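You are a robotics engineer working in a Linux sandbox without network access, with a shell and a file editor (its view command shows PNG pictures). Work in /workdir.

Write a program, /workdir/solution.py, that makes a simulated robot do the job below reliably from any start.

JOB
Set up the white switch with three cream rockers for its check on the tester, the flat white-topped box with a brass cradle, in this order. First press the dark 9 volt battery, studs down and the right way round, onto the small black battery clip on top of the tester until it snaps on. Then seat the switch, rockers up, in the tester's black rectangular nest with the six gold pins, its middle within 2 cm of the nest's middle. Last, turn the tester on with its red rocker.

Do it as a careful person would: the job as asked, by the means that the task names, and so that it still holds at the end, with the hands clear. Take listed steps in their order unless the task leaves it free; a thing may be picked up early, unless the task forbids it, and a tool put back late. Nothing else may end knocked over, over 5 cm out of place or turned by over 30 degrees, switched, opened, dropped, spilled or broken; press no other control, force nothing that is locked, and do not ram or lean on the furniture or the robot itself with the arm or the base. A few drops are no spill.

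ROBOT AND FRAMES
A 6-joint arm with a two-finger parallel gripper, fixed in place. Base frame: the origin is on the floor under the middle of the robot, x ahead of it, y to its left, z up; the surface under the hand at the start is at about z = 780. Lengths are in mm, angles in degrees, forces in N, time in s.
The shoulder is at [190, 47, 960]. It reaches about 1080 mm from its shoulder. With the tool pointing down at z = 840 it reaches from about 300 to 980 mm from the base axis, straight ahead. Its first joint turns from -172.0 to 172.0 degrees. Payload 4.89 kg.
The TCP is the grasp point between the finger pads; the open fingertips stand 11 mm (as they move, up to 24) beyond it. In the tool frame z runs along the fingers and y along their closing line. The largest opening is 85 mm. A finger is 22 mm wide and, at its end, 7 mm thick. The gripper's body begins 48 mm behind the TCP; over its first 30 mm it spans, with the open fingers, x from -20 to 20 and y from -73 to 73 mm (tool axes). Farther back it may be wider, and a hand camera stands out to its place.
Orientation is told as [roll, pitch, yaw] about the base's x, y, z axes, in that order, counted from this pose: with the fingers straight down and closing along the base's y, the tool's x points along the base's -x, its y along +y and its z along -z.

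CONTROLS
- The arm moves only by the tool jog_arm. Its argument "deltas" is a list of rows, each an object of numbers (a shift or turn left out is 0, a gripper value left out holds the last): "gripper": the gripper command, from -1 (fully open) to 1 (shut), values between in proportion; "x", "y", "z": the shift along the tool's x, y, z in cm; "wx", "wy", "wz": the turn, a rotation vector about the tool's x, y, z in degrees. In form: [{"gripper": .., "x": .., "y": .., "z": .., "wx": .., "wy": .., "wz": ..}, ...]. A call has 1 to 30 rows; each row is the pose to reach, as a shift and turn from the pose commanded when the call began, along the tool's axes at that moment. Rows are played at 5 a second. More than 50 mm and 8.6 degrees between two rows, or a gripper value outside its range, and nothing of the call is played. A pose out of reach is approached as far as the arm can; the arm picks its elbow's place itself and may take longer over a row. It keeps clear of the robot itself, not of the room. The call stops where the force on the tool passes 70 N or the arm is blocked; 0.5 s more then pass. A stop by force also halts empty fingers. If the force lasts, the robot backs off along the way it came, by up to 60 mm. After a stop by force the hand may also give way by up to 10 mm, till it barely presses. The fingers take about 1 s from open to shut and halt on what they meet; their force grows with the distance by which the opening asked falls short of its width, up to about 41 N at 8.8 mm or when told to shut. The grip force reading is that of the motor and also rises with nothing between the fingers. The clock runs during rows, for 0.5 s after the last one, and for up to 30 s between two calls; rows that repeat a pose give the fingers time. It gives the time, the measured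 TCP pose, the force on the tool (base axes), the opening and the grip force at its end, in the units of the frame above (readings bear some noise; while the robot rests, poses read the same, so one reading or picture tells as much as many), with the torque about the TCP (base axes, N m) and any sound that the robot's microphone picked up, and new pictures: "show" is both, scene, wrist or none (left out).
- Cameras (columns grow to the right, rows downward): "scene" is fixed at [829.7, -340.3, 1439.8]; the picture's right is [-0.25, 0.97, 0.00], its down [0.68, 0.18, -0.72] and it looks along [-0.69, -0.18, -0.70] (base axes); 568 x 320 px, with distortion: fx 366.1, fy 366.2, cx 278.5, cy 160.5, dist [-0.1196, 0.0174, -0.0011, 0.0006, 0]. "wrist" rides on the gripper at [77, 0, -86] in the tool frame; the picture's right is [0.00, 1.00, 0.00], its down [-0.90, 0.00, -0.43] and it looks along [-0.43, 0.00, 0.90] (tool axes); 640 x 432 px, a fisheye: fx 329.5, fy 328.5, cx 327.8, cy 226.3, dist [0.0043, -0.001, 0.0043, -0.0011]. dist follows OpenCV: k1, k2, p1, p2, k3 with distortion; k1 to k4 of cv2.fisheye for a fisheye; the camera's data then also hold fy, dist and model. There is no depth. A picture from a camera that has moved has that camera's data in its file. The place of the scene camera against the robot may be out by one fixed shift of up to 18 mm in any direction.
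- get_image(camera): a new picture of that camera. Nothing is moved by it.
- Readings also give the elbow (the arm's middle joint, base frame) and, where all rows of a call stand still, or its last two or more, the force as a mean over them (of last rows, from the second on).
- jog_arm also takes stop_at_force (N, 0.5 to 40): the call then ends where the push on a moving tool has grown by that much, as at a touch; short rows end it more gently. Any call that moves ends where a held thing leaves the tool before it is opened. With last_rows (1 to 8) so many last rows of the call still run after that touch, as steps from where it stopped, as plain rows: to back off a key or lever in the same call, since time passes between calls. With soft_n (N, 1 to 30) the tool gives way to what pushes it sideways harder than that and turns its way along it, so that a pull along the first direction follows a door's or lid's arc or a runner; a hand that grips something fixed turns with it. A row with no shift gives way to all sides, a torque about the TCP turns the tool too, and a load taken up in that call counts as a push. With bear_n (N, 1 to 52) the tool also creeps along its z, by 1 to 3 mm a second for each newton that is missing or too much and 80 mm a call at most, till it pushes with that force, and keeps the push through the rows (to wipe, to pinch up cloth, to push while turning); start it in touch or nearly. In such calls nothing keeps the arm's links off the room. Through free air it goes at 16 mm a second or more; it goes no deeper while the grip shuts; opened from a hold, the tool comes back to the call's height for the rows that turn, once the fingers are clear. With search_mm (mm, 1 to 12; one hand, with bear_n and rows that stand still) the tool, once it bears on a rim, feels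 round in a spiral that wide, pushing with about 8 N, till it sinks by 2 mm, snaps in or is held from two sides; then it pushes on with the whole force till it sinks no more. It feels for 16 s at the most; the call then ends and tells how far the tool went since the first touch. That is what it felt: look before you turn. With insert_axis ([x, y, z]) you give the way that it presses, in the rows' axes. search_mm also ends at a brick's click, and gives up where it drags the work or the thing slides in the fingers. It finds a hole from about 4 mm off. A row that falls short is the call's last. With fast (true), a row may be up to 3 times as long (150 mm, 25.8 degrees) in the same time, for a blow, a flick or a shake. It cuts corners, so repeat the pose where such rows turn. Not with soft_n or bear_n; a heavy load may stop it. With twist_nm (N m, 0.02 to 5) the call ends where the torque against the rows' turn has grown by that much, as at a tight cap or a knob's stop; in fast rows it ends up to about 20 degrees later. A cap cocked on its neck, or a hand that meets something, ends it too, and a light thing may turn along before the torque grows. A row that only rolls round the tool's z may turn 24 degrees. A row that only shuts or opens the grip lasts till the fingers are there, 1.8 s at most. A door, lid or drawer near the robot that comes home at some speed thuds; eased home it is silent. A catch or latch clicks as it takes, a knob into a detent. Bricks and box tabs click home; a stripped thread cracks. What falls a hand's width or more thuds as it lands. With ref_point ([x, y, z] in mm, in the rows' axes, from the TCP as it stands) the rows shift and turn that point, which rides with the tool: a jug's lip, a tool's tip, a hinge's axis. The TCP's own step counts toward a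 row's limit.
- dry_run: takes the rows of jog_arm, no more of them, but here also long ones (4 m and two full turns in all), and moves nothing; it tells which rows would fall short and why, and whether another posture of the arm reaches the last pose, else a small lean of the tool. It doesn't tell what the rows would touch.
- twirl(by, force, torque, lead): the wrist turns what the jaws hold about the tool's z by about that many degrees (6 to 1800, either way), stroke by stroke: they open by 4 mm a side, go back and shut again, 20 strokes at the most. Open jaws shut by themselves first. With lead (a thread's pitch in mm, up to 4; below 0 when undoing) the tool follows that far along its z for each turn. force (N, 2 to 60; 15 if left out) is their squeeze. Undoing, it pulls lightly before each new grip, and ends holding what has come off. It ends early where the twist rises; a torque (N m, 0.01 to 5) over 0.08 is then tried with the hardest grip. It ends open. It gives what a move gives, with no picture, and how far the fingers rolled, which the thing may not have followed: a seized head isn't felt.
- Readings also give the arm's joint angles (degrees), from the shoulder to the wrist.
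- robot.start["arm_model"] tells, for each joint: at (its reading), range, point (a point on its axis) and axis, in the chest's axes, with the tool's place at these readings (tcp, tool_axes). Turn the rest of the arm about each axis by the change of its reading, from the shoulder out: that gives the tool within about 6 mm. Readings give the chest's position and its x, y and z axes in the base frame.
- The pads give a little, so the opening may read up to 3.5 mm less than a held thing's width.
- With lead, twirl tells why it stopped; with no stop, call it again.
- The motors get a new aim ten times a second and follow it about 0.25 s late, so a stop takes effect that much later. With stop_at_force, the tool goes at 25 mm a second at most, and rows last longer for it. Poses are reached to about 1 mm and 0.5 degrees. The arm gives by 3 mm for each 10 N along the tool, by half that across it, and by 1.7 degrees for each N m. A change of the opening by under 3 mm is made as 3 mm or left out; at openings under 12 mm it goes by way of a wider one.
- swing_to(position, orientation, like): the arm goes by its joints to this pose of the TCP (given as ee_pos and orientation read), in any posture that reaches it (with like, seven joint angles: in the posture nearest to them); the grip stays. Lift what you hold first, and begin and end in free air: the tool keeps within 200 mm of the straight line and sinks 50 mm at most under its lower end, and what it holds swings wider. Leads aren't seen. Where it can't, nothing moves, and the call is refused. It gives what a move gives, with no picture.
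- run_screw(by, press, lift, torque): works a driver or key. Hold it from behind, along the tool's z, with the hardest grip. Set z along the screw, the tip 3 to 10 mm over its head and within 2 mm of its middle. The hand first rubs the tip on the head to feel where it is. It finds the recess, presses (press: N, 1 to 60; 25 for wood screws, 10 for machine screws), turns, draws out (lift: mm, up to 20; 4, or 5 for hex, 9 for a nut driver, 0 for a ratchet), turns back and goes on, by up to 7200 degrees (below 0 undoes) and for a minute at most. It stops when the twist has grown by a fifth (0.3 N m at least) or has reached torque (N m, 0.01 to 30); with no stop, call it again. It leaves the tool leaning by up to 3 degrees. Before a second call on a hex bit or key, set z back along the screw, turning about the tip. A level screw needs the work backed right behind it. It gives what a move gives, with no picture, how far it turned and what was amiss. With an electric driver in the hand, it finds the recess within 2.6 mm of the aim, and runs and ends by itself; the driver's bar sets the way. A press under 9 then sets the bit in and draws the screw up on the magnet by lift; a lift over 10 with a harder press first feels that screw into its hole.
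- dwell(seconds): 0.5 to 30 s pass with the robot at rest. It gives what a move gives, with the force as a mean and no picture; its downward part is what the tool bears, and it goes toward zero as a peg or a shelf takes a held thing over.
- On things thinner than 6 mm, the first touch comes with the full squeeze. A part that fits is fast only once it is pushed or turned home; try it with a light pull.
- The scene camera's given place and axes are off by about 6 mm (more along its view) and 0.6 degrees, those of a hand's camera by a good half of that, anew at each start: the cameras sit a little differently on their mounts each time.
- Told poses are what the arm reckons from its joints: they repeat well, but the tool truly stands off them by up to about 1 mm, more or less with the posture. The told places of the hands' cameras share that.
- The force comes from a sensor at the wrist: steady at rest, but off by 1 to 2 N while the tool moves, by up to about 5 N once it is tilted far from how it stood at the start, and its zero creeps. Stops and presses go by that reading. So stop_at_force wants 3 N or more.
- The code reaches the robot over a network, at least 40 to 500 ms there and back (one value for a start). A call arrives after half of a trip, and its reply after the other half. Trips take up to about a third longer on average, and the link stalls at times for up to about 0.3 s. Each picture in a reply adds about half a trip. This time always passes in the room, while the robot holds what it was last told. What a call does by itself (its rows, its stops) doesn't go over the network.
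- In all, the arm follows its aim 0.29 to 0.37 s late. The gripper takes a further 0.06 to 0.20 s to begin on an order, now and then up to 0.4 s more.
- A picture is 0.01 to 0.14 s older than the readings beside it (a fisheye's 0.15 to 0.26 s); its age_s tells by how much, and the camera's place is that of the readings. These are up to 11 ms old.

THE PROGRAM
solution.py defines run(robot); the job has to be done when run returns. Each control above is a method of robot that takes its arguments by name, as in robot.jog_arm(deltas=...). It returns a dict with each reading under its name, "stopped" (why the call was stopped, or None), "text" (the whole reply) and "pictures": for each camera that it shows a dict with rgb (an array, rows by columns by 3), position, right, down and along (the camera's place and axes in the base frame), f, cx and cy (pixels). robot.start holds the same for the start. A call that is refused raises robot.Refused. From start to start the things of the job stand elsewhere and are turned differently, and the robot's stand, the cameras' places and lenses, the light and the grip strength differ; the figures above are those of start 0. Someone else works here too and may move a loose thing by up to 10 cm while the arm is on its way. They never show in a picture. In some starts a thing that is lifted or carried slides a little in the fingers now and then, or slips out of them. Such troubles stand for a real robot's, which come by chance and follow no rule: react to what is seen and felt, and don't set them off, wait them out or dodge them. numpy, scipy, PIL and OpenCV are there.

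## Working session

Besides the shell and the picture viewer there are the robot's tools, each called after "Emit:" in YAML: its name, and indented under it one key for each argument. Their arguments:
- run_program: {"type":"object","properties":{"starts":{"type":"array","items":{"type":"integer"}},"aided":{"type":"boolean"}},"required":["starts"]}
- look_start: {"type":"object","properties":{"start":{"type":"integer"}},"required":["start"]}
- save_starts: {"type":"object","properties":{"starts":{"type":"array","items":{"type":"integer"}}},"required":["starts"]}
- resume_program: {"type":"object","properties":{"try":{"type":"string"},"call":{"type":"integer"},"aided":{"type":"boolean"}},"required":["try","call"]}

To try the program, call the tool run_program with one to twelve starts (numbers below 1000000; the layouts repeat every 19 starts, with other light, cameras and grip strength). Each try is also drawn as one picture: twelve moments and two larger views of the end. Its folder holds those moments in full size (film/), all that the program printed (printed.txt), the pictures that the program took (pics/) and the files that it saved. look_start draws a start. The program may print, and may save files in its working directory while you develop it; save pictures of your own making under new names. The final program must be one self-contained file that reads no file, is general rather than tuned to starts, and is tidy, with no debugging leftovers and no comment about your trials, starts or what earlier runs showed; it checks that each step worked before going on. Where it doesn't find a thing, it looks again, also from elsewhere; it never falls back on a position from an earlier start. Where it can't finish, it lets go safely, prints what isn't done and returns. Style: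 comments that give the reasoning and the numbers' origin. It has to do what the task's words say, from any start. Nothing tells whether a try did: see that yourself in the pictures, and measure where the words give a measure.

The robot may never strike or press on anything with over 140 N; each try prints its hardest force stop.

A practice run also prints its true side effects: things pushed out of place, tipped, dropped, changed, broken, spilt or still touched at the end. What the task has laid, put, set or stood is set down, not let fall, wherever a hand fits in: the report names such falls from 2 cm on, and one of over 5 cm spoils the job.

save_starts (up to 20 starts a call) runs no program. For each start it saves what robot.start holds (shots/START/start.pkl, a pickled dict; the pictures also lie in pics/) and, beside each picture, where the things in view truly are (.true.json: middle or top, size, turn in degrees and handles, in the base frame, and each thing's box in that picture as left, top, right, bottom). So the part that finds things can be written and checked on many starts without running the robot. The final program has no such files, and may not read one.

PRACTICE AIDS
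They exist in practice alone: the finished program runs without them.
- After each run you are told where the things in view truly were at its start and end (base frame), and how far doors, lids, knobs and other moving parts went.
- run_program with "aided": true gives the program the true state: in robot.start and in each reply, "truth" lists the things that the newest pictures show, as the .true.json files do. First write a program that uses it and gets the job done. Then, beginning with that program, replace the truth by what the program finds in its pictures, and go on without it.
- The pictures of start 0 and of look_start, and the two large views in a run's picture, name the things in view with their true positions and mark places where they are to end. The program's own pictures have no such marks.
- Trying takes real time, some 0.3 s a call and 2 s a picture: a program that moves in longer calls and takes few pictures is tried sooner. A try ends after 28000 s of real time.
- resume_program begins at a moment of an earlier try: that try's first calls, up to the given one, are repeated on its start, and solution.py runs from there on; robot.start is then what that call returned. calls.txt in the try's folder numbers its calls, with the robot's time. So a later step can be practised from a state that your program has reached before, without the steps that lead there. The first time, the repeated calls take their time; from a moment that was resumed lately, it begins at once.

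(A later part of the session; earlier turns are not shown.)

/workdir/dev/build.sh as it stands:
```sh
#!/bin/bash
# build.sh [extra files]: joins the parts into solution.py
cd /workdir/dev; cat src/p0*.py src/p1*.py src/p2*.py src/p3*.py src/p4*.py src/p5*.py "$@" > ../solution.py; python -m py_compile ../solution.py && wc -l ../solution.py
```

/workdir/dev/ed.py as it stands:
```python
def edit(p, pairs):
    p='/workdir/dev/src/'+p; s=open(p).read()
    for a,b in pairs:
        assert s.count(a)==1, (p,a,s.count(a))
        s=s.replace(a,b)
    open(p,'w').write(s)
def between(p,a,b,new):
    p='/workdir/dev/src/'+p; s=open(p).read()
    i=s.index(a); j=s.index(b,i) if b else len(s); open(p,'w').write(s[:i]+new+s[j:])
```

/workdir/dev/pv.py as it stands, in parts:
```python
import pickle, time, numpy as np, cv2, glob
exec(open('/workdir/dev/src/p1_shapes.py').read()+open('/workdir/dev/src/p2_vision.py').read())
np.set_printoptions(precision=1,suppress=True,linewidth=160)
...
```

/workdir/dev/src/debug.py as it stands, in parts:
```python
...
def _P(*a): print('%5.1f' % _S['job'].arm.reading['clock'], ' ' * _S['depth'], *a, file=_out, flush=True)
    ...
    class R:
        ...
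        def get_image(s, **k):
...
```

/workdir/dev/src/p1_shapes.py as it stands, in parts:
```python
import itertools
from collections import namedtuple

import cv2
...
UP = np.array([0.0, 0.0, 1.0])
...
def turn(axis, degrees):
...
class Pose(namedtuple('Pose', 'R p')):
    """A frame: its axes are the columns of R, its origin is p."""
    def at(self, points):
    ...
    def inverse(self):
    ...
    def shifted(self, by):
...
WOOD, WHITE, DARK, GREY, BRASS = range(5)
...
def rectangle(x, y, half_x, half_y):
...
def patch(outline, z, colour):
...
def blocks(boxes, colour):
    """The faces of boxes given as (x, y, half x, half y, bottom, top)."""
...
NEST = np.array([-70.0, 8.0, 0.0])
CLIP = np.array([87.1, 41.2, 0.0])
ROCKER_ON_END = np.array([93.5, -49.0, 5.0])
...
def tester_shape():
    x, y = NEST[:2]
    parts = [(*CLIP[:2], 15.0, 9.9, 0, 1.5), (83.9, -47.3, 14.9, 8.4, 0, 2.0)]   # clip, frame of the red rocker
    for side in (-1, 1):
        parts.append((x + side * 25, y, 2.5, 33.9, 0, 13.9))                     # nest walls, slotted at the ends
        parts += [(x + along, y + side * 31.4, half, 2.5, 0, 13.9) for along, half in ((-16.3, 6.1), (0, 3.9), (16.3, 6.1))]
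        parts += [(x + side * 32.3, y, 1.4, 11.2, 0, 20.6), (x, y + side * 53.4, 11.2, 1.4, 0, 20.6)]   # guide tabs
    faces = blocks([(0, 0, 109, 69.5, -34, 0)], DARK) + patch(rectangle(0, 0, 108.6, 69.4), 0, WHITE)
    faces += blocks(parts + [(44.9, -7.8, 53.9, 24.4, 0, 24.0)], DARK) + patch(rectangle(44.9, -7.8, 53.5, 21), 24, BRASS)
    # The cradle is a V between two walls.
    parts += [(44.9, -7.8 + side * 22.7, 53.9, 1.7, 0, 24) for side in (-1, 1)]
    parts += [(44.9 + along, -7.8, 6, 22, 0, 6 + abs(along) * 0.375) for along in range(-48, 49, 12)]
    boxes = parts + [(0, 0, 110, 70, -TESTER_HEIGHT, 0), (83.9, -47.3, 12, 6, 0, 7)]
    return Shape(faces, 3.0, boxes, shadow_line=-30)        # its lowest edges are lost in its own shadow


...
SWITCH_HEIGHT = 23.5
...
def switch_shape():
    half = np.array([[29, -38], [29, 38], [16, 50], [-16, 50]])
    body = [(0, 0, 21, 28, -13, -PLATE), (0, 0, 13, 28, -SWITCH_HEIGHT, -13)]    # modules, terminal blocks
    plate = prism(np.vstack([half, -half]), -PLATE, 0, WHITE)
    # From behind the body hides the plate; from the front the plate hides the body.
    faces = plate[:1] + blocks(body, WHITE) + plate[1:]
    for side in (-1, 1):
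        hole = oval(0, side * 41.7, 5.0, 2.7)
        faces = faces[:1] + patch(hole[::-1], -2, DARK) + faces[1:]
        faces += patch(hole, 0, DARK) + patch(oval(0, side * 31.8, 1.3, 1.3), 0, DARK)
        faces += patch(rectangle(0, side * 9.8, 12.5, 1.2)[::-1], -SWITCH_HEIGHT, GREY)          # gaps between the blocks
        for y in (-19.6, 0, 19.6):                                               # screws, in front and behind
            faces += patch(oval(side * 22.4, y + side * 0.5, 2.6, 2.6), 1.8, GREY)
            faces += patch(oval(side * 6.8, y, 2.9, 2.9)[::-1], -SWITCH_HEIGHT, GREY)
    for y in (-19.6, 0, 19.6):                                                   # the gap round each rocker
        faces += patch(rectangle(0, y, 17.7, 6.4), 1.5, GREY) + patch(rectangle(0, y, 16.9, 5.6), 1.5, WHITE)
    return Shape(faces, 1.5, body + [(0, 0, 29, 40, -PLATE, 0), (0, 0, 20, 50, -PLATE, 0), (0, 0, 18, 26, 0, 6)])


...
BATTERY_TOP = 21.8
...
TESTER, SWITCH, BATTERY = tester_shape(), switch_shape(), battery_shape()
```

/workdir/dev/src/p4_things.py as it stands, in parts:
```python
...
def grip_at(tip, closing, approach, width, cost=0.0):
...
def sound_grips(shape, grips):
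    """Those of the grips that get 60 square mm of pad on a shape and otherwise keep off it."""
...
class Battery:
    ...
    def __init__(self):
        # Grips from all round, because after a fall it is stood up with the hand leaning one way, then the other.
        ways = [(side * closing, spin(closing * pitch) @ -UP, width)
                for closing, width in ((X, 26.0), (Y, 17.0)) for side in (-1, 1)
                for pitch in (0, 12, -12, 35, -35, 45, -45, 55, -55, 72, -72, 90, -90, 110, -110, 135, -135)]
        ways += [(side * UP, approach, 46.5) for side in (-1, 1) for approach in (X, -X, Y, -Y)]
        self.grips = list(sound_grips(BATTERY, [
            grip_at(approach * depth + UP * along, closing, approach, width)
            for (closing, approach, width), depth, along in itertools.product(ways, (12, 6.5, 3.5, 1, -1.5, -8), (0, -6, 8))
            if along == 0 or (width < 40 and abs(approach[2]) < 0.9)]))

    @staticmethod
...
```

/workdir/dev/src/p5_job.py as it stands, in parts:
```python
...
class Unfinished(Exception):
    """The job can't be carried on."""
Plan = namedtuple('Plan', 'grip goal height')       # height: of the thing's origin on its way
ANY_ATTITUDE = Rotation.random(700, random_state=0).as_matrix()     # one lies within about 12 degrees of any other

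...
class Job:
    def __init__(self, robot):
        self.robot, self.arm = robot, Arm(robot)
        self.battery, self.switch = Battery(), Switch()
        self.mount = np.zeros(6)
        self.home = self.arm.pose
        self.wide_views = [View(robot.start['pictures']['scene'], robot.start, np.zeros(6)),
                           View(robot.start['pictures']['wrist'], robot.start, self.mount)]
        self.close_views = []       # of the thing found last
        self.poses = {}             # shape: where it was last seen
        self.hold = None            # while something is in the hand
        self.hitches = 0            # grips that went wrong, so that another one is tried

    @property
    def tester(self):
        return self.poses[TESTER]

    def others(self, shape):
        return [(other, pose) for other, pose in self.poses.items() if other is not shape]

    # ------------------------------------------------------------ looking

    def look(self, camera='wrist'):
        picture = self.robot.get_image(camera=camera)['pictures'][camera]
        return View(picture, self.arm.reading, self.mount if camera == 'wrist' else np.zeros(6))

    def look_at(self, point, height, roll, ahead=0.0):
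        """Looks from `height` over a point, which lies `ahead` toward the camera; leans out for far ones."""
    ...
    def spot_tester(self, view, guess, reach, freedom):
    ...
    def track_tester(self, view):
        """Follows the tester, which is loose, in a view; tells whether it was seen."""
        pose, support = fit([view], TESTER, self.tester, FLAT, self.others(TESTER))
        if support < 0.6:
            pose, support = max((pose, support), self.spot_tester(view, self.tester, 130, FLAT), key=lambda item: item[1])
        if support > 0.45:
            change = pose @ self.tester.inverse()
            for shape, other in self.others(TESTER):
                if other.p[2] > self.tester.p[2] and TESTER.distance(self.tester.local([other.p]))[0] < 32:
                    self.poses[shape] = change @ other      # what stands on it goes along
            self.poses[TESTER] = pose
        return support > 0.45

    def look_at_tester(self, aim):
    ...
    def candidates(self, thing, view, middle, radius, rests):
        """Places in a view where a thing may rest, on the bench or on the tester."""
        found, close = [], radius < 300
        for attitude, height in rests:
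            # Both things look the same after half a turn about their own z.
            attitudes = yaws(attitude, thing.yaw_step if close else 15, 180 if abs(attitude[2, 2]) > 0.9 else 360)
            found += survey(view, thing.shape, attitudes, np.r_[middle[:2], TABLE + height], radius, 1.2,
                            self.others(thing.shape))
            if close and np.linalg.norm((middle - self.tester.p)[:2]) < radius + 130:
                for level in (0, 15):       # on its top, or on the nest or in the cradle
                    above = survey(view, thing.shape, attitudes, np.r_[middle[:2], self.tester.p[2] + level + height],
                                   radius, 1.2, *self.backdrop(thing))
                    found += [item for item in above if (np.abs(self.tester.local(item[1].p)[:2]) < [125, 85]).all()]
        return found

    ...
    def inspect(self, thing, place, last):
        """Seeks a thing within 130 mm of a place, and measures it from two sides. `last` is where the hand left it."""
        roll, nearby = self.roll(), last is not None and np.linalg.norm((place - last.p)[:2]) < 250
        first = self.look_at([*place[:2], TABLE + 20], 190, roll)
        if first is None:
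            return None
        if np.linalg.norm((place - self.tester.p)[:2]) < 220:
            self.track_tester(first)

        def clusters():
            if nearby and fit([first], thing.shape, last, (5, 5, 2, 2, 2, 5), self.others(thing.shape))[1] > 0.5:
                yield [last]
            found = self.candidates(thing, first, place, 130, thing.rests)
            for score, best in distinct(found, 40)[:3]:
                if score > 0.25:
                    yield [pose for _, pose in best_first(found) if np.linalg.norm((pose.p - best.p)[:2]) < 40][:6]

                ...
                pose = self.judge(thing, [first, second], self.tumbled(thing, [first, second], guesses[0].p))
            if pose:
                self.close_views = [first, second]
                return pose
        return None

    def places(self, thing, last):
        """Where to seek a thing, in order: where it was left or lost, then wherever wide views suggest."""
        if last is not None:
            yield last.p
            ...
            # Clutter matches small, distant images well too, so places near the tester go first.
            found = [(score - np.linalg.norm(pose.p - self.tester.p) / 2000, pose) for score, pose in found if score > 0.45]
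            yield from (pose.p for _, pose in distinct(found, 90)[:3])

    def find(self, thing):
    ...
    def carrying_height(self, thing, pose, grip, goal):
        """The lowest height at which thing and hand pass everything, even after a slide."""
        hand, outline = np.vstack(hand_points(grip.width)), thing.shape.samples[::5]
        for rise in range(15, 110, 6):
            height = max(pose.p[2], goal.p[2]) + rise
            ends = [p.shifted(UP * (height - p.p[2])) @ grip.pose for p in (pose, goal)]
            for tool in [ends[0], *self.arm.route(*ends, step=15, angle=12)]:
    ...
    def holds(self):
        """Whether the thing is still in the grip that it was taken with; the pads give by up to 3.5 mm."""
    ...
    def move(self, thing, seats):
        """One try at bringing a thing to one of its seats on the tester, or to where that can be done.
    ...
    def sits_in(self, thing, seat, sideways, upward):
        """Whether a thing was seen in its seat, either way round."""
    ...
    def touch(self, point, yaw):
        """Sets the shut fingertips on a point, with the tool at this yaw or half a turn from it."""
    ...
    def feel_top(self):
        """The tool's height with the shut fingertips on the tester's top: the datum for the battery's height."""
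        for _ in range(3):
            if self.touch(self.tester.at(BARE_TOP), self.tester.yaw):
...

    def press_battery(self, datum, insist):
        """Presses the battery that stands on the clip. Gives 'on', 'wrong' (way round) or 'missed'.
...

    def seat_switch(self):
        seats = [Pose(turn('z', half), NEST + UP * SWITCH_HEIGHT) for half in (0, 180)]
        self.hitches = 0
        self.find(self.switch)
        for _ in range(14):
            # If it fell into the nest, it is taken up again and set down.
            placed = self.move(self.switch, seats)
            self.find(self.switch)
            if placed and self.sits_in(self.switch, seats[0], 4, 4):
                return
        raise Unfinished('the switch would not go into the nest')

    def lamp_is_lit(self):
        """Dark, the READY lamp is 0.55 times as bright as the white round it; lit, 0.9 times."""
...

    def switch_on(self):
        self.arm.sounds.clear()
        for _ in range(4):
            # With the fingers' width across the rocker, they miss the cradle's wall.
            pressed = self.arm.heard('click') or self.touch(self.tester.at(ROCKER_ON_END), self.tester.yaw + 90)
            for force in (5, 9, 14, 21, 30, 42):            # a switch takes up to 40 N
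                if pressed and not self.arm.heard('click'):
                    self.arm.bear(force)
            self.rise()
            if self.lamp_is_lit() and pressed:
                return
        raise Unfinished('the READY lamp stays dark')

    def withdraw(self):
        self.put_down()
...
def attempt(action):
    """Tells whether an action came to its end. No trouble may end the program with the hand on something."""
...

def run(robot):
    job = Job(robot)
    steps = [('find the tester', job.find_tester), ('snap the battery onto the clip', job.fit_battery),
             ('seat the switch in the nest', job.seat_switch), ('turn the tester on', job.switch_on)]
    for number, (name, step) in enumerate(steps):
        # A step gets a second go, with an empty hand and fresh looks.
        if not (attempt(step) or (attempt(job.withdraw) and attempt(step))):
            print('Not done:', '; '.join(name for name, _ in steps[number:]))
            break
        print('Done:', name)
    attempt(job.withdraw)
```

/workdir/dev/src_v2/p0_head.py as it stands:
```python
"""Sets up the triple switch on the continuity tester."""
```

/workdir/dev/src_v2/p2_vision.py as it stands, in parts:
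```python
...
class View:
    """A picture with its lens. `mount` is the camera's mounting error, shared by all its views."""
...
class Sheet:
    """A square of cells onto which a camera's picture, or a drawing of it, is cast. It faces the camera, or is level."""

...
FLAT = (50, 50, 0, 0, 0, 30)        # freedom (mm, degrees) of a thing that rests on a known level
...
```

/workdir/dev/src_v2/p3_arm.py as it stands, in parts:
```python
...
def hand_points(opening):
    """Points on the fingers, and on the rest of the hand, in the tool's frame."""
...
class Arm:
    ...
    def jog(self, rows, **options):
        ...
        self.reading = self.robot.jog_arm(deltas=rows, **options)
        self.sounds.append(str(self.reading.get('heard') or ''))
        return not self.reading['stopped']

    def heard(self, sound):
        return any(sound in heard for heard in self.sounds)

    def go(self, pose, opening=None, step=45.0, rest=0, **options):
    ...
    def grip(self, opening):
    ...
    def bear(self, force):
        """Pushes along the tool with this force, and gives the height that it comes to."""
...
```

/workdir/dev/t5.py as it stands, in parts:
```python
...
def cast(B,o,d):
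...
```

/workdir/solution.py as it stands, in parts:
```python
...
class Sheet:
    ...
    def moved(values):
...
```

```bash
cd /workdir/dev && cp -r src src_v3 && cat > t1.py <<'EOF'
from ed import *
edit('p1_shapes.py', [
("import itertools\n", "import itertools\nimport re\n"),
("""        parts.append((x + side * 25, y, 2.5, 33.9, 0, 13.9))                     # nest walls, slotted at the ends
        parts += [(x + along, y + side * 31.4, half, 2.5, 0, 13.9) for along, half in ((-16.3, 6.1), (0, 3.9), (16.3, 6.1))]
        parts += [(x + side * 32.3, y, 1.4, 11.2, 0, 20.6), (x, y + side * 53.4, 11.2, 1.4, 0, 20.6)]   # guide tabs
    faces = blocks([(0, 0, 109, 69.5, -34, 0)], DARK) + patch(rectangle(0, 0, 108.6, 69.4), 0, WHITE)
    faces += blocks(parts + [(44.9, -7.8, 53.9, 24.4, 0, 24.0)], DARK) + patch(rectangle(44.9, -7.8, 53.5, 21), 24, BRASS)
    # The cradle is a V between two walls.
""", """        parts.append((x + side * 25, y, 2.5, 33.9, 0, 13.9))                     # nest walls, slotted at the ends
        parts += [(x + along, y + side * 31.4, half, 2.5, 0, 13.9)
                  for along, half in ((-16.3, 6.1), (0, 3.9), (16.3, 6.1))]
        parts += [(x + side * 32.3, y, 1.4, 11.2, 0, 20.6), (x, y + side * 53.4, 11.2, 1.4, 0, 20.6)]   # guide tabs
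    faces = blocks([(0, 0, 109, 69.5, -34, 0)], DARK) + patch(rectangle(0, 0, 108.6, 69.4), 0, WHITE)
    faces += blocks(parts + [(44.9, -7.8, 53.9, 24.4, 0, 24.0)], DARK)
    faces += patch(rectangle(44.9, -7.8, 53.5, 21), 24, BRASS)
    # The cradle is drawn as one block, but is a V between two walls.
"""),
("""        faces += patch(rectangle(0, side * 9.8, 12.5, 1.2)[::-1], -SWITCH_HEIGHT, GREY)          # gaps between the blocks
""", """        faces += patch(rectangle(0, side * 9.8, 12.5, 1.2)[::-1], -SWITCH_HEIGHT, GREY)  # gap between the blocks
"""),
])
edit('p2_vision.py', [
('''    """A square of cells onto which a camera's picture, or a drawing of it, is cast. It faces the camera, or is level."""''',
 '''    """A square of cells, level or facing the camera, onto which its picture or a drawing is cast."""'''),
])
edit('p3_arm.py', [
("""        self.sounds.append(str(self.reading.get('heard') or ''))
        return not self.reading['stopped']

    def heard(self, sound):
        return any(sound in heard for heard in self.sounds)
""", """        self.listen(self.reading)
        return not self.reading['stopped']

    def listen(self, reply):
        self.sounds += re.findall('snap|pop|click', str(reply.get('heard')))

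    def last_heard(self, *kinds, since=0):
        \"\"\"The latest of these sounds, or None.\"\"\"
        return next((sound for sound in self.sounds[since:][::-1] if sound in kinds), None)
"""),
])
edit('p4_things.py', [
("""        self.grips = list(sound_grips(BATTERY, [
            grip_at(approach * depth + UP * along, closing, approach, width)
            for (closing, approach, width), depth, along in itertools.product(ways, (12, 6.5, 3.5, 1, -1.5, -8), (0, -6, 8))
            if along == 0 or (width < 40 and abs(approach[2]) < 0.9)]))
""", """        self.grips = list(sound_grips(BATTERY, [
            grip_at(approach * depth + UP * along, closing, approach, width)
            for closing, approach, width in ways for depth in (12, 6.5, 3.5, 1, -1.5, -8) for along in (0, -6, 8)
            if along == 0 or (width < 40 and abs(approach[2]) < 0.9)]))
"""),
])
edit('p5_job.py', [
("""ANY_ATTITUDE =""", """HALF_TURN = Pose(turn('z', 180), np.zeros(3))       # both things look the same after it
ANY_ATTITUDE ="""),
("""    def others(self, shape):
""", """    @property
    def contact(self):
        \"\"\"'snap' once the battery has gone onto the clip, 'pop' if it has come off again.\"\"\"
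        return self.arm.last_heard('snap', 'pop')

    def others(self, shape):
"""),
("""        picture = self.robot.get_image(camera=camera)['pictures'][camera]
        return View(picture, self.arm.reading, self.mount if camera == 'wrist' else np.zeros(6))
""", """        reply = self.robot.get_image(camera=camera)
        self.arm.listen(reply)
        return View(reply['pictures'][camera], self.arm.reading, self.mount if camera == 'wrist' else np.zeros(6))
"""),
("""            pose, support = max((pose, support), self.spot_tester(view, self.tester, 130, FLAT), key=lambda item: item[1])
""", """            moved = self.spot_tester(view, self.tester, 130, FLAT)
            pose, support = max((pose, support), moved, key=lambda item: item[1])
"""),
("""            # Both things look the same after half a turn about their own z.
""", ""),
("""            found = [(score - np.linalg.norm(pose.p - self.tester.p) / 2000, pose) for score, pose in found if score > 0.45]
""", """            found = [(score - np.linalg.norm(pose.p - self.tester.p) / 2000, pose)
                     for score, pose in found if score > 0.45]
"""),
("""            if pose:
                self.poses[thing.shape] = pose
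                return
        raise Unfinished(f'the {thing.name} was not found')
""", """            if pose:
                # Of its two ways round, the one nearer to how it was left is the likelier.
                turned = last is not None and pose.R[:, 0] @ last.R[:, 0] < 0
                self.poses[thing.shape] = pose @ HALF_TURN if turned else pose
                return
        raise Unfinished(f'the {thing.name} was not found')
"""),
("""        \"\"\"The lowest height at which thing and hand pass everything, even after a slide.\"\"\"
        hand, outline = np.vstack(hand_points(grip.width)), thing.shape.samples[::5]
        for rise in range(15, 110, 6):
            height = max(pose.p[2], goal.p[2]) + rise
""", """        \"\"\"The lowest height at which thing and hand pass everything, even after a slide: a slip falls less far.\"\"\"
        hand, outline = np.vstack(hand_points(grip.width)), thing.shape.samples[::5]
        lowest = max(pose.p[2], goal.p[2]) + 15
        if goal.p[2] > self.tester.p[2] and np.linalg.norm(goal.p - pose.p) > 20:
            # The tester may be moved meanwhile, so the way to it leads over the top of all that it bears.
            top = max(place.at(other.corners)[:, 2].max() for other, place in self.others(thing.shape))
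            lowest = max(lowest, top + 5 + goal.p[2] - goal.at(outline)[:, 2].min())
        for height in lowest + np.arange(0, 95, 6):
"""),
])
between('p5_job.py', "    def press_battery(", "    def seat_switch(", '''    def press_battery(self, datum, misfits):
        """Presses the battery that stands on the clip. Gives 'on', 'wrong' (way round) or 'missed'.

        Its studs can't be seen, but can be felt: its top stands 50.6 mm over the tester's with like
        studs meeting, 49.8 mm the right way round, and 48.7 mm once snapped on. `misfits` gathers the
        heights at which it didn't go on, since a comparison is surer than one height alone.
        """
        result = 'missed'
        if self.touch(self.poses[BATTERY].at([0, 0, BATTERY_TOP]), self.tester.yaw):
            height = self.arm.bear(5) - datum
            if height < max([50.25] + [misfit - 0.3 for misfit in misfits]) or len(misfits) >= 4:
                for force in (10, 17, 25, 35, 48):          # push fits take up to 45 N
                    if self.contact != 'snap':
                        self.arm.bear(force)
                height = self.arm.bear(5) - datum
            result = 'on' if self.contact == 'snap' or height < 49.0 else 'wrong'
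            misfits.append(height)
        self.rise()
        return result

    def fit_battery(self):
        battery, datum = self.battery, self.feel_top()
        seat = Pose(np.eye(3), CLIP + UP * (49.8 - BATTERY_TOP))
        seats, misfits, placed = [seat, seat @ HALF_TURN], [], False
        self.find(self.switch)      # it may be in the fingers' way
        self.find(battery)
        for _ in range(20):
            # Once it has snapped it is never pulled at again: the tester would come along.
            if self.contact == 'snap' or (placed and self.sits_in(battery, seat, 1.8, 4)):
                result = self.press_battery(datum, misfits)
                if result == 'on':
                    return
                if result == 'missed':
                    self.look_at_tester(CLIP)
                    self.find(battery)
                    continue
                seats = [seat @ HALF_TURN if self.tester.R[:, 0] @ self.poses[BATTERY].R[:, 0] > 0 else seat]
            placed = self.move(battery, seats)
            self.find(battery)
        raise Unfinished('the battery would not snap on')

''')
between('p5_job.py', "    def seat_switch(", "    def lamp_is_lit(", '''    def seat_switch(self):
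        seat = Pose(np.eye(3), NEST + UP * SWITCH_HEIGHT)
        self.hitches = 0
        self.find(self.switch)
        for _ in range(14):
            # If it fell into the nest, it is taken up again and set down.
            placed = self.move(self.switch, [seat, seat @ HALF_TURN])
            self.find(self.switch)
            if placed and self.sits_in(self.switch, seat, 4, 4):
                return
        raise Unfinished('the switch would not go into the nest')

''')
between('p5_job.py', "    def switch_on(", "    def withdraw(", '''    def switch_on(self):
        """Presses the rocker's raised end, harder and harder till it clicks."""
        for _ in range(4):
            # With the fingers' width across the rocker, they miss the cradle's wall.
            pressed = self.clicked or self.touch(self.tester.at(ROCKER_ON_END), self.tester.yaw + 90)
            for force in (5, 9, 14, 21, 30, 42):            # a switch takes up to 40 N
                if pressed and not self.clicked:
                    self.arm.bear(force)
            self.rise()
            if self.lamp_is_lit() and pressed:
                return
        raise Unfinished('the READY lamp stays dark')

''')
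EOF
python t1.py && grep -n "heard\|sounds\|clicked" src/p*.py
```

```text
src/p3_arm.py:32:        self.robot, self.reading, self.sounds = robot, robot.start, []
src/p3_arm.py:96:        self.sounds += re.findall('snap|pop|click', str(reply.get('heard')))
src/p3_arm.py:98:    def last_heard(self, *kinds, since=0):
src/p3_arm.py:99:        """The latest of these sounds, or None."""
src/p3_arm.py:100:        return next((sound for sound in self.sounds[since:][::-1] if sound in kinds), None)
src/p5_job.py:42:        return self.arm.last_heard('snap', 'pop')
src/p5_job.py:586:            pressed = self.clicked or self.touch(self.tester.at(ROCKER_ON_END), self.tester.yaw + 90)
src/p5_job.py:588:                if pressed and not self.clicked:
```

```bash
cd /workdir/dev && cat > t2.py <<'EOF'
from ed import *
edit('p5_job.py', [
("""        for _ in range(4):
            # With the fingers' width across the rocker, they miss the cradle's wall.
            pressed = self.clicked or self.touch(self.tester.at(ROCKER_ON_END), self.tester.yaw + 90)
            for force in (5, 9, 14, 21, 30, 42):            # a switch takes up to 40 N
                if pressed and not self.clicked:
""", """        clicked = functools.partial(self.arm.last_heard, 'click', since=len(self.arm.sounds))
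        for _ in range(4):
            # With the fingers' width across the rocker, they miss the cradle's wall.
            pressed = clicked() or self.touch(self.tester.at(ROCKER_ON_END), self.tester.yaw + 90)
            for force in (5, 9, 14, 21, 30, 42):            # a switch takes up to 40 N
                if pressed and not clicked():
"""),
])
edit('p1_shapes.py', [("import itertools\n", "import functools\nimport itertools\n")])
between('p5_job.py', "def run(robot):", None, '''def run(robot):
    job = Job(robot)
    steps = [('find the tester', job.find_tester), ('snap the battery onto the clip', job.fit_battery),
             ('seat the switch in the nest', job.seat_switch), ('turn the tester on', job.switch_on)]
    done = setbacks = 0
    while done < len(steps) and setbacks < 3:
        name, step = steps[done]
        if attempt(step):
            print('Done:', name)
            done += 1
        else:
            setbacks += 1
            attempt(job.withdraw)       # the next go begins with an empty hand and fresh looks
        if done > 1 and job.contact == 'pop':
            print('Trouble: the battery has come off; the steps are taken again in their order')
            done, setbacks = 1, setbacks + 1
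    attempt(job.withdraw)
    if done < len(steps):
        print('Not done:', '; '.join(name for name, _ in steps[done:]))
''')
open('/workdir/dev/src/p0_head.py','w').write('''"""Sets up the triple switch on the tester: battery onto the clip, switch into the nest, tester on.

Seeing. The cameras give no depth, so the tester, the battery and the switch are modelled as a few coloured
faces. Drawings of these are slid over a picture to find a thing, and their edges are then fitted to two
views to measure it. The large tester comes first, and calibrates the hand camera's mounting on the way.

Handling. Grips and carrying heights are chosen from the same models. A held thing is looked at again before
it is set down, as it may have slid; so is the tester, as it may have been moved. What slips out is sought
anew and, if it has fallen awkwardly, first laid on bare bench the right way up.

Checking. The battery's way round is felt by its height on the clip, and it is on when it snaps. The switch
is measured in the nest after the hand has left it. The tester is on when its READY lamp is lit.

Lengths are in mm, angles in degrees and forces in N.
"""
''')
EOF
python t2.py && ./build.sh && python -m pyflakes ../solution.py; awk 'length>120{print FILENAME": "FNR": "length}' ../solution.py
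```

```text
1441 ../solution.py
python3.13: No module named pyflakes
```

```bash
cd /workdir/dev && cat e3.py; grep -n "" ../runs/020_start27/calls.txt | awk -F'[ :]+' '$0 ~ /26[0-9]\.|27[0-2]\./' | cut -c1-140 | head -30
```

```text
def experiment(robot):
    base = _pk.load(open('/workdir/shots/15/start.pkl', 'rb'))
    r = robot.jog_arm(deltas=[{'z': -4}, {'z': -8}, {'z': -8}], show='both')
    class R:
        Refused = robot.Refused; start = {**base, **r}
        def __getattr__(s, n): return getattr(robot, n)
    job = Job(R())
    job.find_tester()
    job.poses[BATTERY] = job.tester @ Pose(np.eye(3), CLIP + UP * 27)
    job.seat_switch(); job.switch_on(); job.withdraw()
129:129 260.8 s jog_arm
130:130 262.6 s jog_arm
131:131 263.6 s jog_arm
132:132 265.9 s jog_arm
133:133 266.1 s get_image
134:134 270.0 s jog_arm
135:135 270.2 s get_image
```

```bash
cd /workdir/dev && cat > e5.py <<'EOF'


_oc = Job.carry
_left = [1]
def _carry(self, goal, height):
    if _left and self.hold.grip.width > 50:
        _left.pop()
        b = self.poses[BATTERY]
        lifted = (self.arm.pose @ self.hold.pose); lifted = lifted.shifted(UP * (height - lifted.p[2])) @ self.hold.pose.inverse()
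        if not (self.arm.go(lifted, step=20) and self.holds()): _left.append(1); return False
        d = self.tester.R[:, 0]
        for pt in (np.r_[(b.p + 90 * d)[:2], height], np.r_[(b.p + 90 * d)[:2], 878], np.r_[(b.p - 60 * d)[:2], 878]):
            if not (self.arm.go(Pose(goal.R, pt) @ self.hold.pose.inverse(), step=25) and self.holds()): return False
        _P('INJECT knock')
    return _oc(self, goal, height)
Job.carry = _carry
EOF
./build.sh src/debug.py e5.py
```

```text
1548 ../solution.py
```

Emit:
run_program:
  starts: [27,21]
  aided: true

```text
start 27: the program ran to its end; ended at 243 s after 135 calls; force stops 0; side effects: tester/cap tipped; picture: runs/021_start27/film.png
truly, at the start (base frame, mm): continuity tester middle [436.0, -534.0, 810.0], turned 172.0 degrees; white triple switch middle [45.0, -740.0, 792.0], turned 177.0 degrees; tester nest top [504.0, -551.0, 816.0], turned 172.0 degrees; tester power switch middle [360.0, -475.0, 819.0], turned to -7.0 degrees (shut -7.0, open 7.0); 9 volt battery middle [200.0, -580.0, 803.0], turned 180.0 degrees; white switch third rocker middle [46.0, -721.0, 804.0], turned to 7.0 degrees (shut -7.0, open 7.0); white switch second rocker middle [45.0, -740.0, 804.0], turned to 7.0 degrees (shut -7.0, open 7.0); short red wire middle [-66.0, -695.0, 782.0], turned 154.0 degrees; white switch first rocker middle [44.0, -759.0, 804.0], turned to -7.0 degrees (shut -7.0, open 7.0); orange combination pliers middle [-95.0, -763.0, 789.0], turned -69.0 degrees; clear-handled screwdriver middle [145.0, -834.0, 788.0], turned -73.0 degrees; pliers handle middle [-125.0, -753.0, 789.0], turned to 0.0 degrees (shut 0.0, open 30.0)
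truly, at the end (base frame, mm): continuity tester middle [447.0, -535.0, 810.0], turned 174.0 degrees; white triple switch middle [516.0, -549.0, 828.0], turned 175.0 degrees; tester nest top [516.0, -549.0, 816.0], turned 174.0 degrees; tester power switch middle [369.0, -478.0, 819.0], turned to -7.0 degrees (shut -7.0, open 7.0); white switch third rocker middle [517.0, -530.0, 840.0], turned to 7.0 degrees (shut -7.0, open 7.0); white switch second rocker middle [516.0, -549.0, 840.0], turned to 7.0 degrees (shut -7.0, open 7.0); white switch first rocker middle [514.0, -569.0, 840.0], turned to -7.0 degrees (shut -7.0, open 7.0); 9 volt battery middle [391.0, -572.0, 830.0], turned -6.0 degrees; cream surface socket middle [508.0, -799.0, 800.0], turned -174.0 degrees
truly, parts that move: tester power switch turns from -7 (shut) to 7 (open) degrees: -7 at the start, -7 to -7 on the way, -7 at the end; white switch third rocker turns from -7 (shut) to 7 (open) degrees: 7 at the start, 7 to 7 on the way, 7 at the end; white switch second rocker turns from -7 (shut) to 7 (open) degrees: 7 at the start, 7 to 7 on the way, 7 at the end; white switch first rocker turns from -7 (shut) to 7 (open) degrees: -7 at the start, -7 to -7 on the way, -7 at the end; pliers handle turns from 0 (shut) to 30 (open) degrees: 0 at the start, 0 to 0 on the way, 0 at the end; earth terminal screw turns from 0 (shut) to 540 (open) degrees: 0 at the start, 0 to 0 on the way, 0 at the end; live terminal screw turns from 0 (shut) to 540 (open) degrees: 0 at the start, 0 to 0 on the way, 0 at the end; neutral terminal screw turns from 0 (shut) to 540 (open) degrees: 0 at the start, 0 to 0 on the way, 0 at the end
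Done: find the tester
Done: snap the battery onto the clip
Done: seat the switch in the nest
Trouble: the battery has come off; the steps are taken again in their order
Trouble: the top of the tester could not be felt
Trouble: the top of the tester could not be felt
Not done: snap the battery onto the clip; seat the switch in the nest; turn the tester on

start 21: the program ran to its end; ended at 274 s after 161 calls; force stops 0; side effects: tester/cap tipped; picture: runs/021_start21/film.png
truly, at the start (base frame, mm): continuity tester middle [598.0, -529.0, 810.0], turned -24.0 degrees; white triple switch middle [333.0, -751.0, 792.0], turned 177.0 degrees; tester nest top [537.0, -493.0, 816.0], turned -24.0 degrees; tester power switch middle [655.0, -607.0, 819.0], turned to -7.0 degrees (shut -7.0, open 7.0); 9 volt battery middle [250.0, -480.0, 803.0], turned 180.0 degrees; clear-handled screwdriver middle [195.0, -734.0, 788.0], turned -73.0 degrees; single-stripped white lead middle [237.0, -715.0, 782.0], turned 102.0 degrees; short red wire middle [-16.0, -595.0, 782.0], turned 154.0 degrees; white switch third rocker middle [334.0, -732.0, 804.0], turned to 7.0 degrees (shut -7.0, open 7.0); single-stripped blue lead middle [220.0, -762.0, 782.0], turned 89.0 degrees; blue insulation offcut middle [52.0, -701.0, 782.0], turned 46.0 degrees; copper snippet middle [52.0, -708.0, 781.0], turned -146.0 degrees; copper snippet middle [64.0, -722.0, 781.0], turned 41.0 degrees; white switch second rocker middle [333.0, -751.0, 804.0], turned to 7.0 degrees (shut -7.0, open 7.0); orange combination pliers middle [-45.0, -663.0, 789.0], turned -69.0 degrees; red insulation offcut middle [101.0, -756.0, 782.0], turned 52.0 degrees
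truly, at the end (base frame, mm): continuity tester middle [576.0, -519.0, 810.0], turned -20.0 degrees; white triple switch middle [513.0, -488.0, 828.0], turned 160.0 degrees; tester nest top [513.0, -488.0, 816.0], turned -20.0 degrees; tester power switch middle [639.0, -592.0, 819.0], turned to -7.0 degrees (shut -7.0, open 7.0); white switch second rocker middle [513.0, -488.0, 840.0], turned to 7.0 degrees (shut -7.0, open 7.0); white switch first rocker middle [507.0, -506.0, 840.0], turned to -7.0 degrees (shut -7.0, open 7.0); white switch third rocker middle [520.0, -469.0, 840.0], turned to 7.0 degrees (shut -7.0, open 7.0); 9 volt battery middle [635.0, -493.0, 829.0], turned 84.0 degrees; cream surface socket middle [558.0, -699.0, 800.0], turned -174.0 degrees; tall blue housing middle [885.0, -615.0, 812.0], turned 166.0 degrees; white triple socket middle [598.0, -863.0, 800.0], turned 173.0 degrees
truly, parts that move: tester power switch turns from -7 (shut) to 7 (open) degrees: -7 at the start, -7 to -7 on the way, -7 at the end; white switch third rocker turns from -7 (shut) to 7 (open) degrees: 7 at the start, 7 to 7 on the way, 7 at the end; white switch second rocker turns from -7 (shut) to 7 (open) degrees: 7 at the start, 7 to 7 on the way, 7 at the end; white switch first rocker turns from -7 (shut) to 7 (open) degrees: -7 at the start, -7 to -7 on the way, -7 at the end; pliers handle turns from 0 (shut) to 30 (open) degrees: 0 at the start, 0 to 0 on the way, 0 at the end; earth terminal screw turns from 0 (shut) to 540 (open) degrees: 0 at the start, 0 to 0 on the way, 0 at the end; neutral terminal screw turns from 0 (shut) to 540 (open) degrees: 0 at the start, 0 to 0 on the way, 0 at the end; live terminal screw turns from 0 (shut) to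 540 (open) degrees: 0 at the start, 0 to 0 on the way, 0 at the end
Done: find the tester
Done: snap the battery onto the clip
Done: seat the switch in the nest
Trouble: the battery has come off; the steps are taken again in their order
Trouble: the top of the tester could not be felt
Trouble: the top of the tester could not be felt
Not done: snap the battery onto the clip; seat the switch in the nest; turn the tester on
```

```bash
cd /workdir/dev && cat > t3.py <<'EOF'
from ed import *
edit('p5_job.py', [
("""        self.hitches = 0            # grips that went wrong, so that another one is tried
""", """        self.hitches = 0            # grips that went wrong, so that another one is tried
        self.datum = None           # the tool's height with the shut fingertips on the tester's top
"""),
("""        \"\"\"The tool's height with the shut fingertips on the tester's top: the datum for the battery's height.\"\"\"
""", """        \"\"\"Takes the datum for the battery's height by touch: pictures are not true to the 0.3 mm that count.\"\"\"
"""),
("""                height = self.arm.bear(5)
                self.rise()
                return height
""", """                self.datum = self.arm.bear(5)
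                self.rise()
                return
"""),
("def press_battery(self, datum, misfits):", "def press_battery(self, misfits):"),
("""            height = self.arm.bear(5) - datum
            if height <""", """            height = self.arm.bear(5) - self.datum
            if height <"""),
("""                height = self.arm.bear(5) - datum
""", """                height = self.arm.bear(5) - self.datum
"""),
("""        battery, datum = self.battery, self.feel_top()
        seat = Pose(np.eye(3), CLIP + UP * (49.8 - BATTERY_TOP))
""", """        if self.datum is None:
            self.feel_top()
        battery, seat = self.battery, Pose(np.eye(3), CLIP + UP * (49.8 - BATTERY_TOP))
"""),
("self.press_battery(datum, misfits)", "self.press_battery(misfits)"),
])
EOF
python t3.py && ./build.sh src/debug.py e5.py
```

```text
1550 ../solution.py
```

Emit:
run_program:
  starts: [27,21]
  aided: true

```text
start 27: the program ran to its end; ended at 1121 s after 641 calls; force stops 0; side effects: none; picture: runs/022_start27/film.png
truly, at the start (base frame, mm): continuity tester middle [436.0, -534.0, 810.0], turned 172.0 degrees; white triple switch middle [45.0, -740.0, 792.0], turned 177.0 degrees; tester nest top [504.0, -551.0, 816.0], turned 172.0 degrees; tester power switch middle [360.0, -475.0, 819.0], turned to -7.0 degrees (shut -7.0, open 7.0); 9 volt battery middle [200.0, -580.0, 803.0], turned 180.0 degrees; white switch third rocker middle [46.0, -721.0, 804.0], turned to 7.0 degrees (shut -7.0, open 7.0); white switch second rocker middle [45.0, -740.0, 804.0], turned to 7.0 degrees (shut -7.0, open 7.0); short red wire middle [-66.0, -695.0, 782.0], turned 154.0 degrees; white switch first rocker middle [44.0, -759.0, 804.0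], turned to -7.0 degrees (shut -7.0, open 7.0); orange combination pliers middle [-95.0, -763.0, 789.0], turned -69.0 degrees; clear-handled screwdriver middle [145.0, -834.0, 788.0], turned -73.0 degrees; pliers handle middle [-125.0, -753.0, 789.0], turned to 0.0 degrees (shut 0.0, open 30.0)
truly, at the end (base frame, mm): continuity tester middle [445.0, -537.0, 810.0], turned 174.0 degrees; white triple switch middle [514.0, -551.0, 828.0], turned 175.0 degrees; tester nest top [514.0, -551.0, 816.0], turned 174.0 degrees; tester power switch middle [366.0, -481.0, 819.0], turned to 7.0 degrees (shut -7.0, open 7.0); white switch third rocker middle [516.0, -532.0, 840.0], turned to 7.0 degrees (shut -7.0, open 7.0); white switch second rocker middle [514.0, -551.0, 840.0], turned to 7.0 degrees (shut -7.0, open 7.0); white switch first rocker middle [512.0, -571.0, 840.0], turned to -7.0 degrees (shut -7.0, open 7.0); 9 volt battery middle [355.0, -569.0, 841.0], turned 176.0 degrees; cream surface socket middle [508.0, -799.0, 800.0], turned -174.0 degrees
truly, parts that move: tester power switch turns from -7 (shut) to 7 (open) degrees: -7 at the start, -7 to 7 on the way, 7 at the end; white switch third rocker turns from -7 (shut) to 7 (open) degrees: 7 at the start, 7 to 7 on the way, 7 at the end; white switch second rocker turns from -7 (shut) to 7 (open) degrees: 7 at the start, 7 to 7 on the way, 7 at the end; white switch first rocker turns from -7 (shut) to 7 (open) degrees: -7 at the start, -7 to -7 on the way, -7 at the end; pliers handle turns from 0 (shut) to 30 (open) degrees: 0 at the start, 0 to 0 on the way, 0 at the end; earth terminal screw turns from 0 (shut) to 540 (open) degrees: 0 at the start, 0 to 0 on the way, 0 at the end; live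 terminal screw turns from 0 (shut) to 540 (open) degrees: 0 at the start, 0 to 0 on the way, 0 at the end; neutral terminal screw turns from 0 (shut) to 540 (open) degrees: 0 at the start, 0 to 0 on the way, 0 at the end
Done: find the tester
Done: snap the battery onto the clip
Done: seat the switch in the nest
Trouble: the battery has come off; the steps are taken again in their order
Done: snap the battery onto the clip
Done: seat the switch in the nest
Done: turn the tester on

start 21: the program ran to its end; ended at 513 s after 312 calls; force stops 0; side effects: none; picture: runs/022_start21/film.png
truly, at the start (base frame, mm): continuity tester middle [598.0, -529.0, 810.0], turned -24.0 degrees; white triple switch middle [333.0, -751.0, 792.0], turned 177.0 degrees; tester nest top [537.0, -493.0, 816.0], turned -24.0 degrees; tester power switch middle [655.0, -607.0, 819.0], turned to -7.0 degrees (shut -7.0, open 7.0); 9 volt battery middle [250.0, -480.0, 803.0], turned 180.0 degrees; clear-handled screwdriver middle [195.0, -734.0, 788.0], turned -73.0 degrees; single-stripped white lead middle [237.0, -715.0, 782.0], turned 102.0 degrees; short red wire middle [-16.0, -595.0, 782.0], turned 154.0 degrees; white switch third rocker middle [334.0, -732.0, 804.0], turned to 7.0 degrees (shut -7.0, open 7.0); single-stripped blue lead middle [220.0, -762.0, 782.0], turned 89.0 degrees; blue insulation offcut middle [52.0, -701.0, 782.0], turned 46.0 degrees; copper snippet middle [52.0, -708.0, 781.0], turned -146.0 degrees; copper snippet middle [64.0, -722.0, 781.0], turned 41.0 degrees; white switch second rocker middle [333.0, -751.0, 804.0], turned to 7.0 degrees (shut -7.0, open 7.0); orange combination pliers middle [-45.0, -663.0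, 789.0], turned -69.0 degrees; red insulation offcut middle [101.0, -756.0, 782.0], turned 52.0 degrees
truly, at the end (base frame, mm): continuity tester middle [598.0, -527.0, 810.0], turned -23.0 degrees; white triple switch middle [537.0, -493.0, 828.0], turned 158.0 degrees; tester nest top [537.0, -493.0, 816.0], turned -23.0 degrees; tester power switch middle [657.0, -604.0, 819.0], turned to 7.0 degrees (shut -7.0, open 7.0); white switch second rocker middle [537.0, -493.0, 840.0], turned to 7.0 degrees (shut -7.0, open 7.0); white switch first rocker middle [529.0, -511.0, 840.0], turned to -7.0 degrees (shut -7.0, open 7.0); white switch third rocker middle [544.0, -475.0, 840.0], turned to 7.0 degrees (shut -7.0, open 7.0); 9 volt battery middle [694.0, -524.0, 841.0], turned -22.0 degrees; cream surface socket middle [558.0, -699.0, 800.0], turned -174.0 degrees; tall blue housing middle [885.0, -615.0, 812.0], turned 166.0 degrees; white triple socket middle [598.0, -863.0, 800.0], turned 173.0 degrees
truly, parts that move: tester power switch turns from -7 (shut) to 7 (open) degrees: -7 at the start, -7 to 7 on the way, 7 at the end; white switch third rocker turns from -7 (shut) to 7 (open) degrees: 7 at the start, 7 to 7 on the way, 7 at the end; white switch second rocker turns from -7 (shut) to 7 (open) degrees: 7 at the start, 7 to 7 on the way, 7 at the end; white switch first rocker turns from -7 (shut) to 7 (open) degrees: -7 at the start, -7 to -7 on the way, -7 at the end; pliers handle turns from 0 (shut) to 30 (open) degrees: 0 at the start, 0 to 0 on the way, 0 at the end; sprung contact pin slides from 0 (shut) to 2 (open) mm: -0 at the start, -0 to -0 on the way, -0 at the end; earth terminal screw turns from 0 (shut) to 540 (open) degrees: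 0 at the start, 0 to 0 on the way, 0 at the end; neutral terminal screw turns from 0 (shut) to 540 (open) degrees: 0 at the start, 0 to 0 on the way, 0 at the end
Done: find the tester
Done: snap the battery onto the clip
Done: seat the switch in the nest
Trouble: the battery has come off; the steps are taken again in their order
Done: snap the battery onto the clip
Done: seat the switch in the nest
Done: turn the tester on
```

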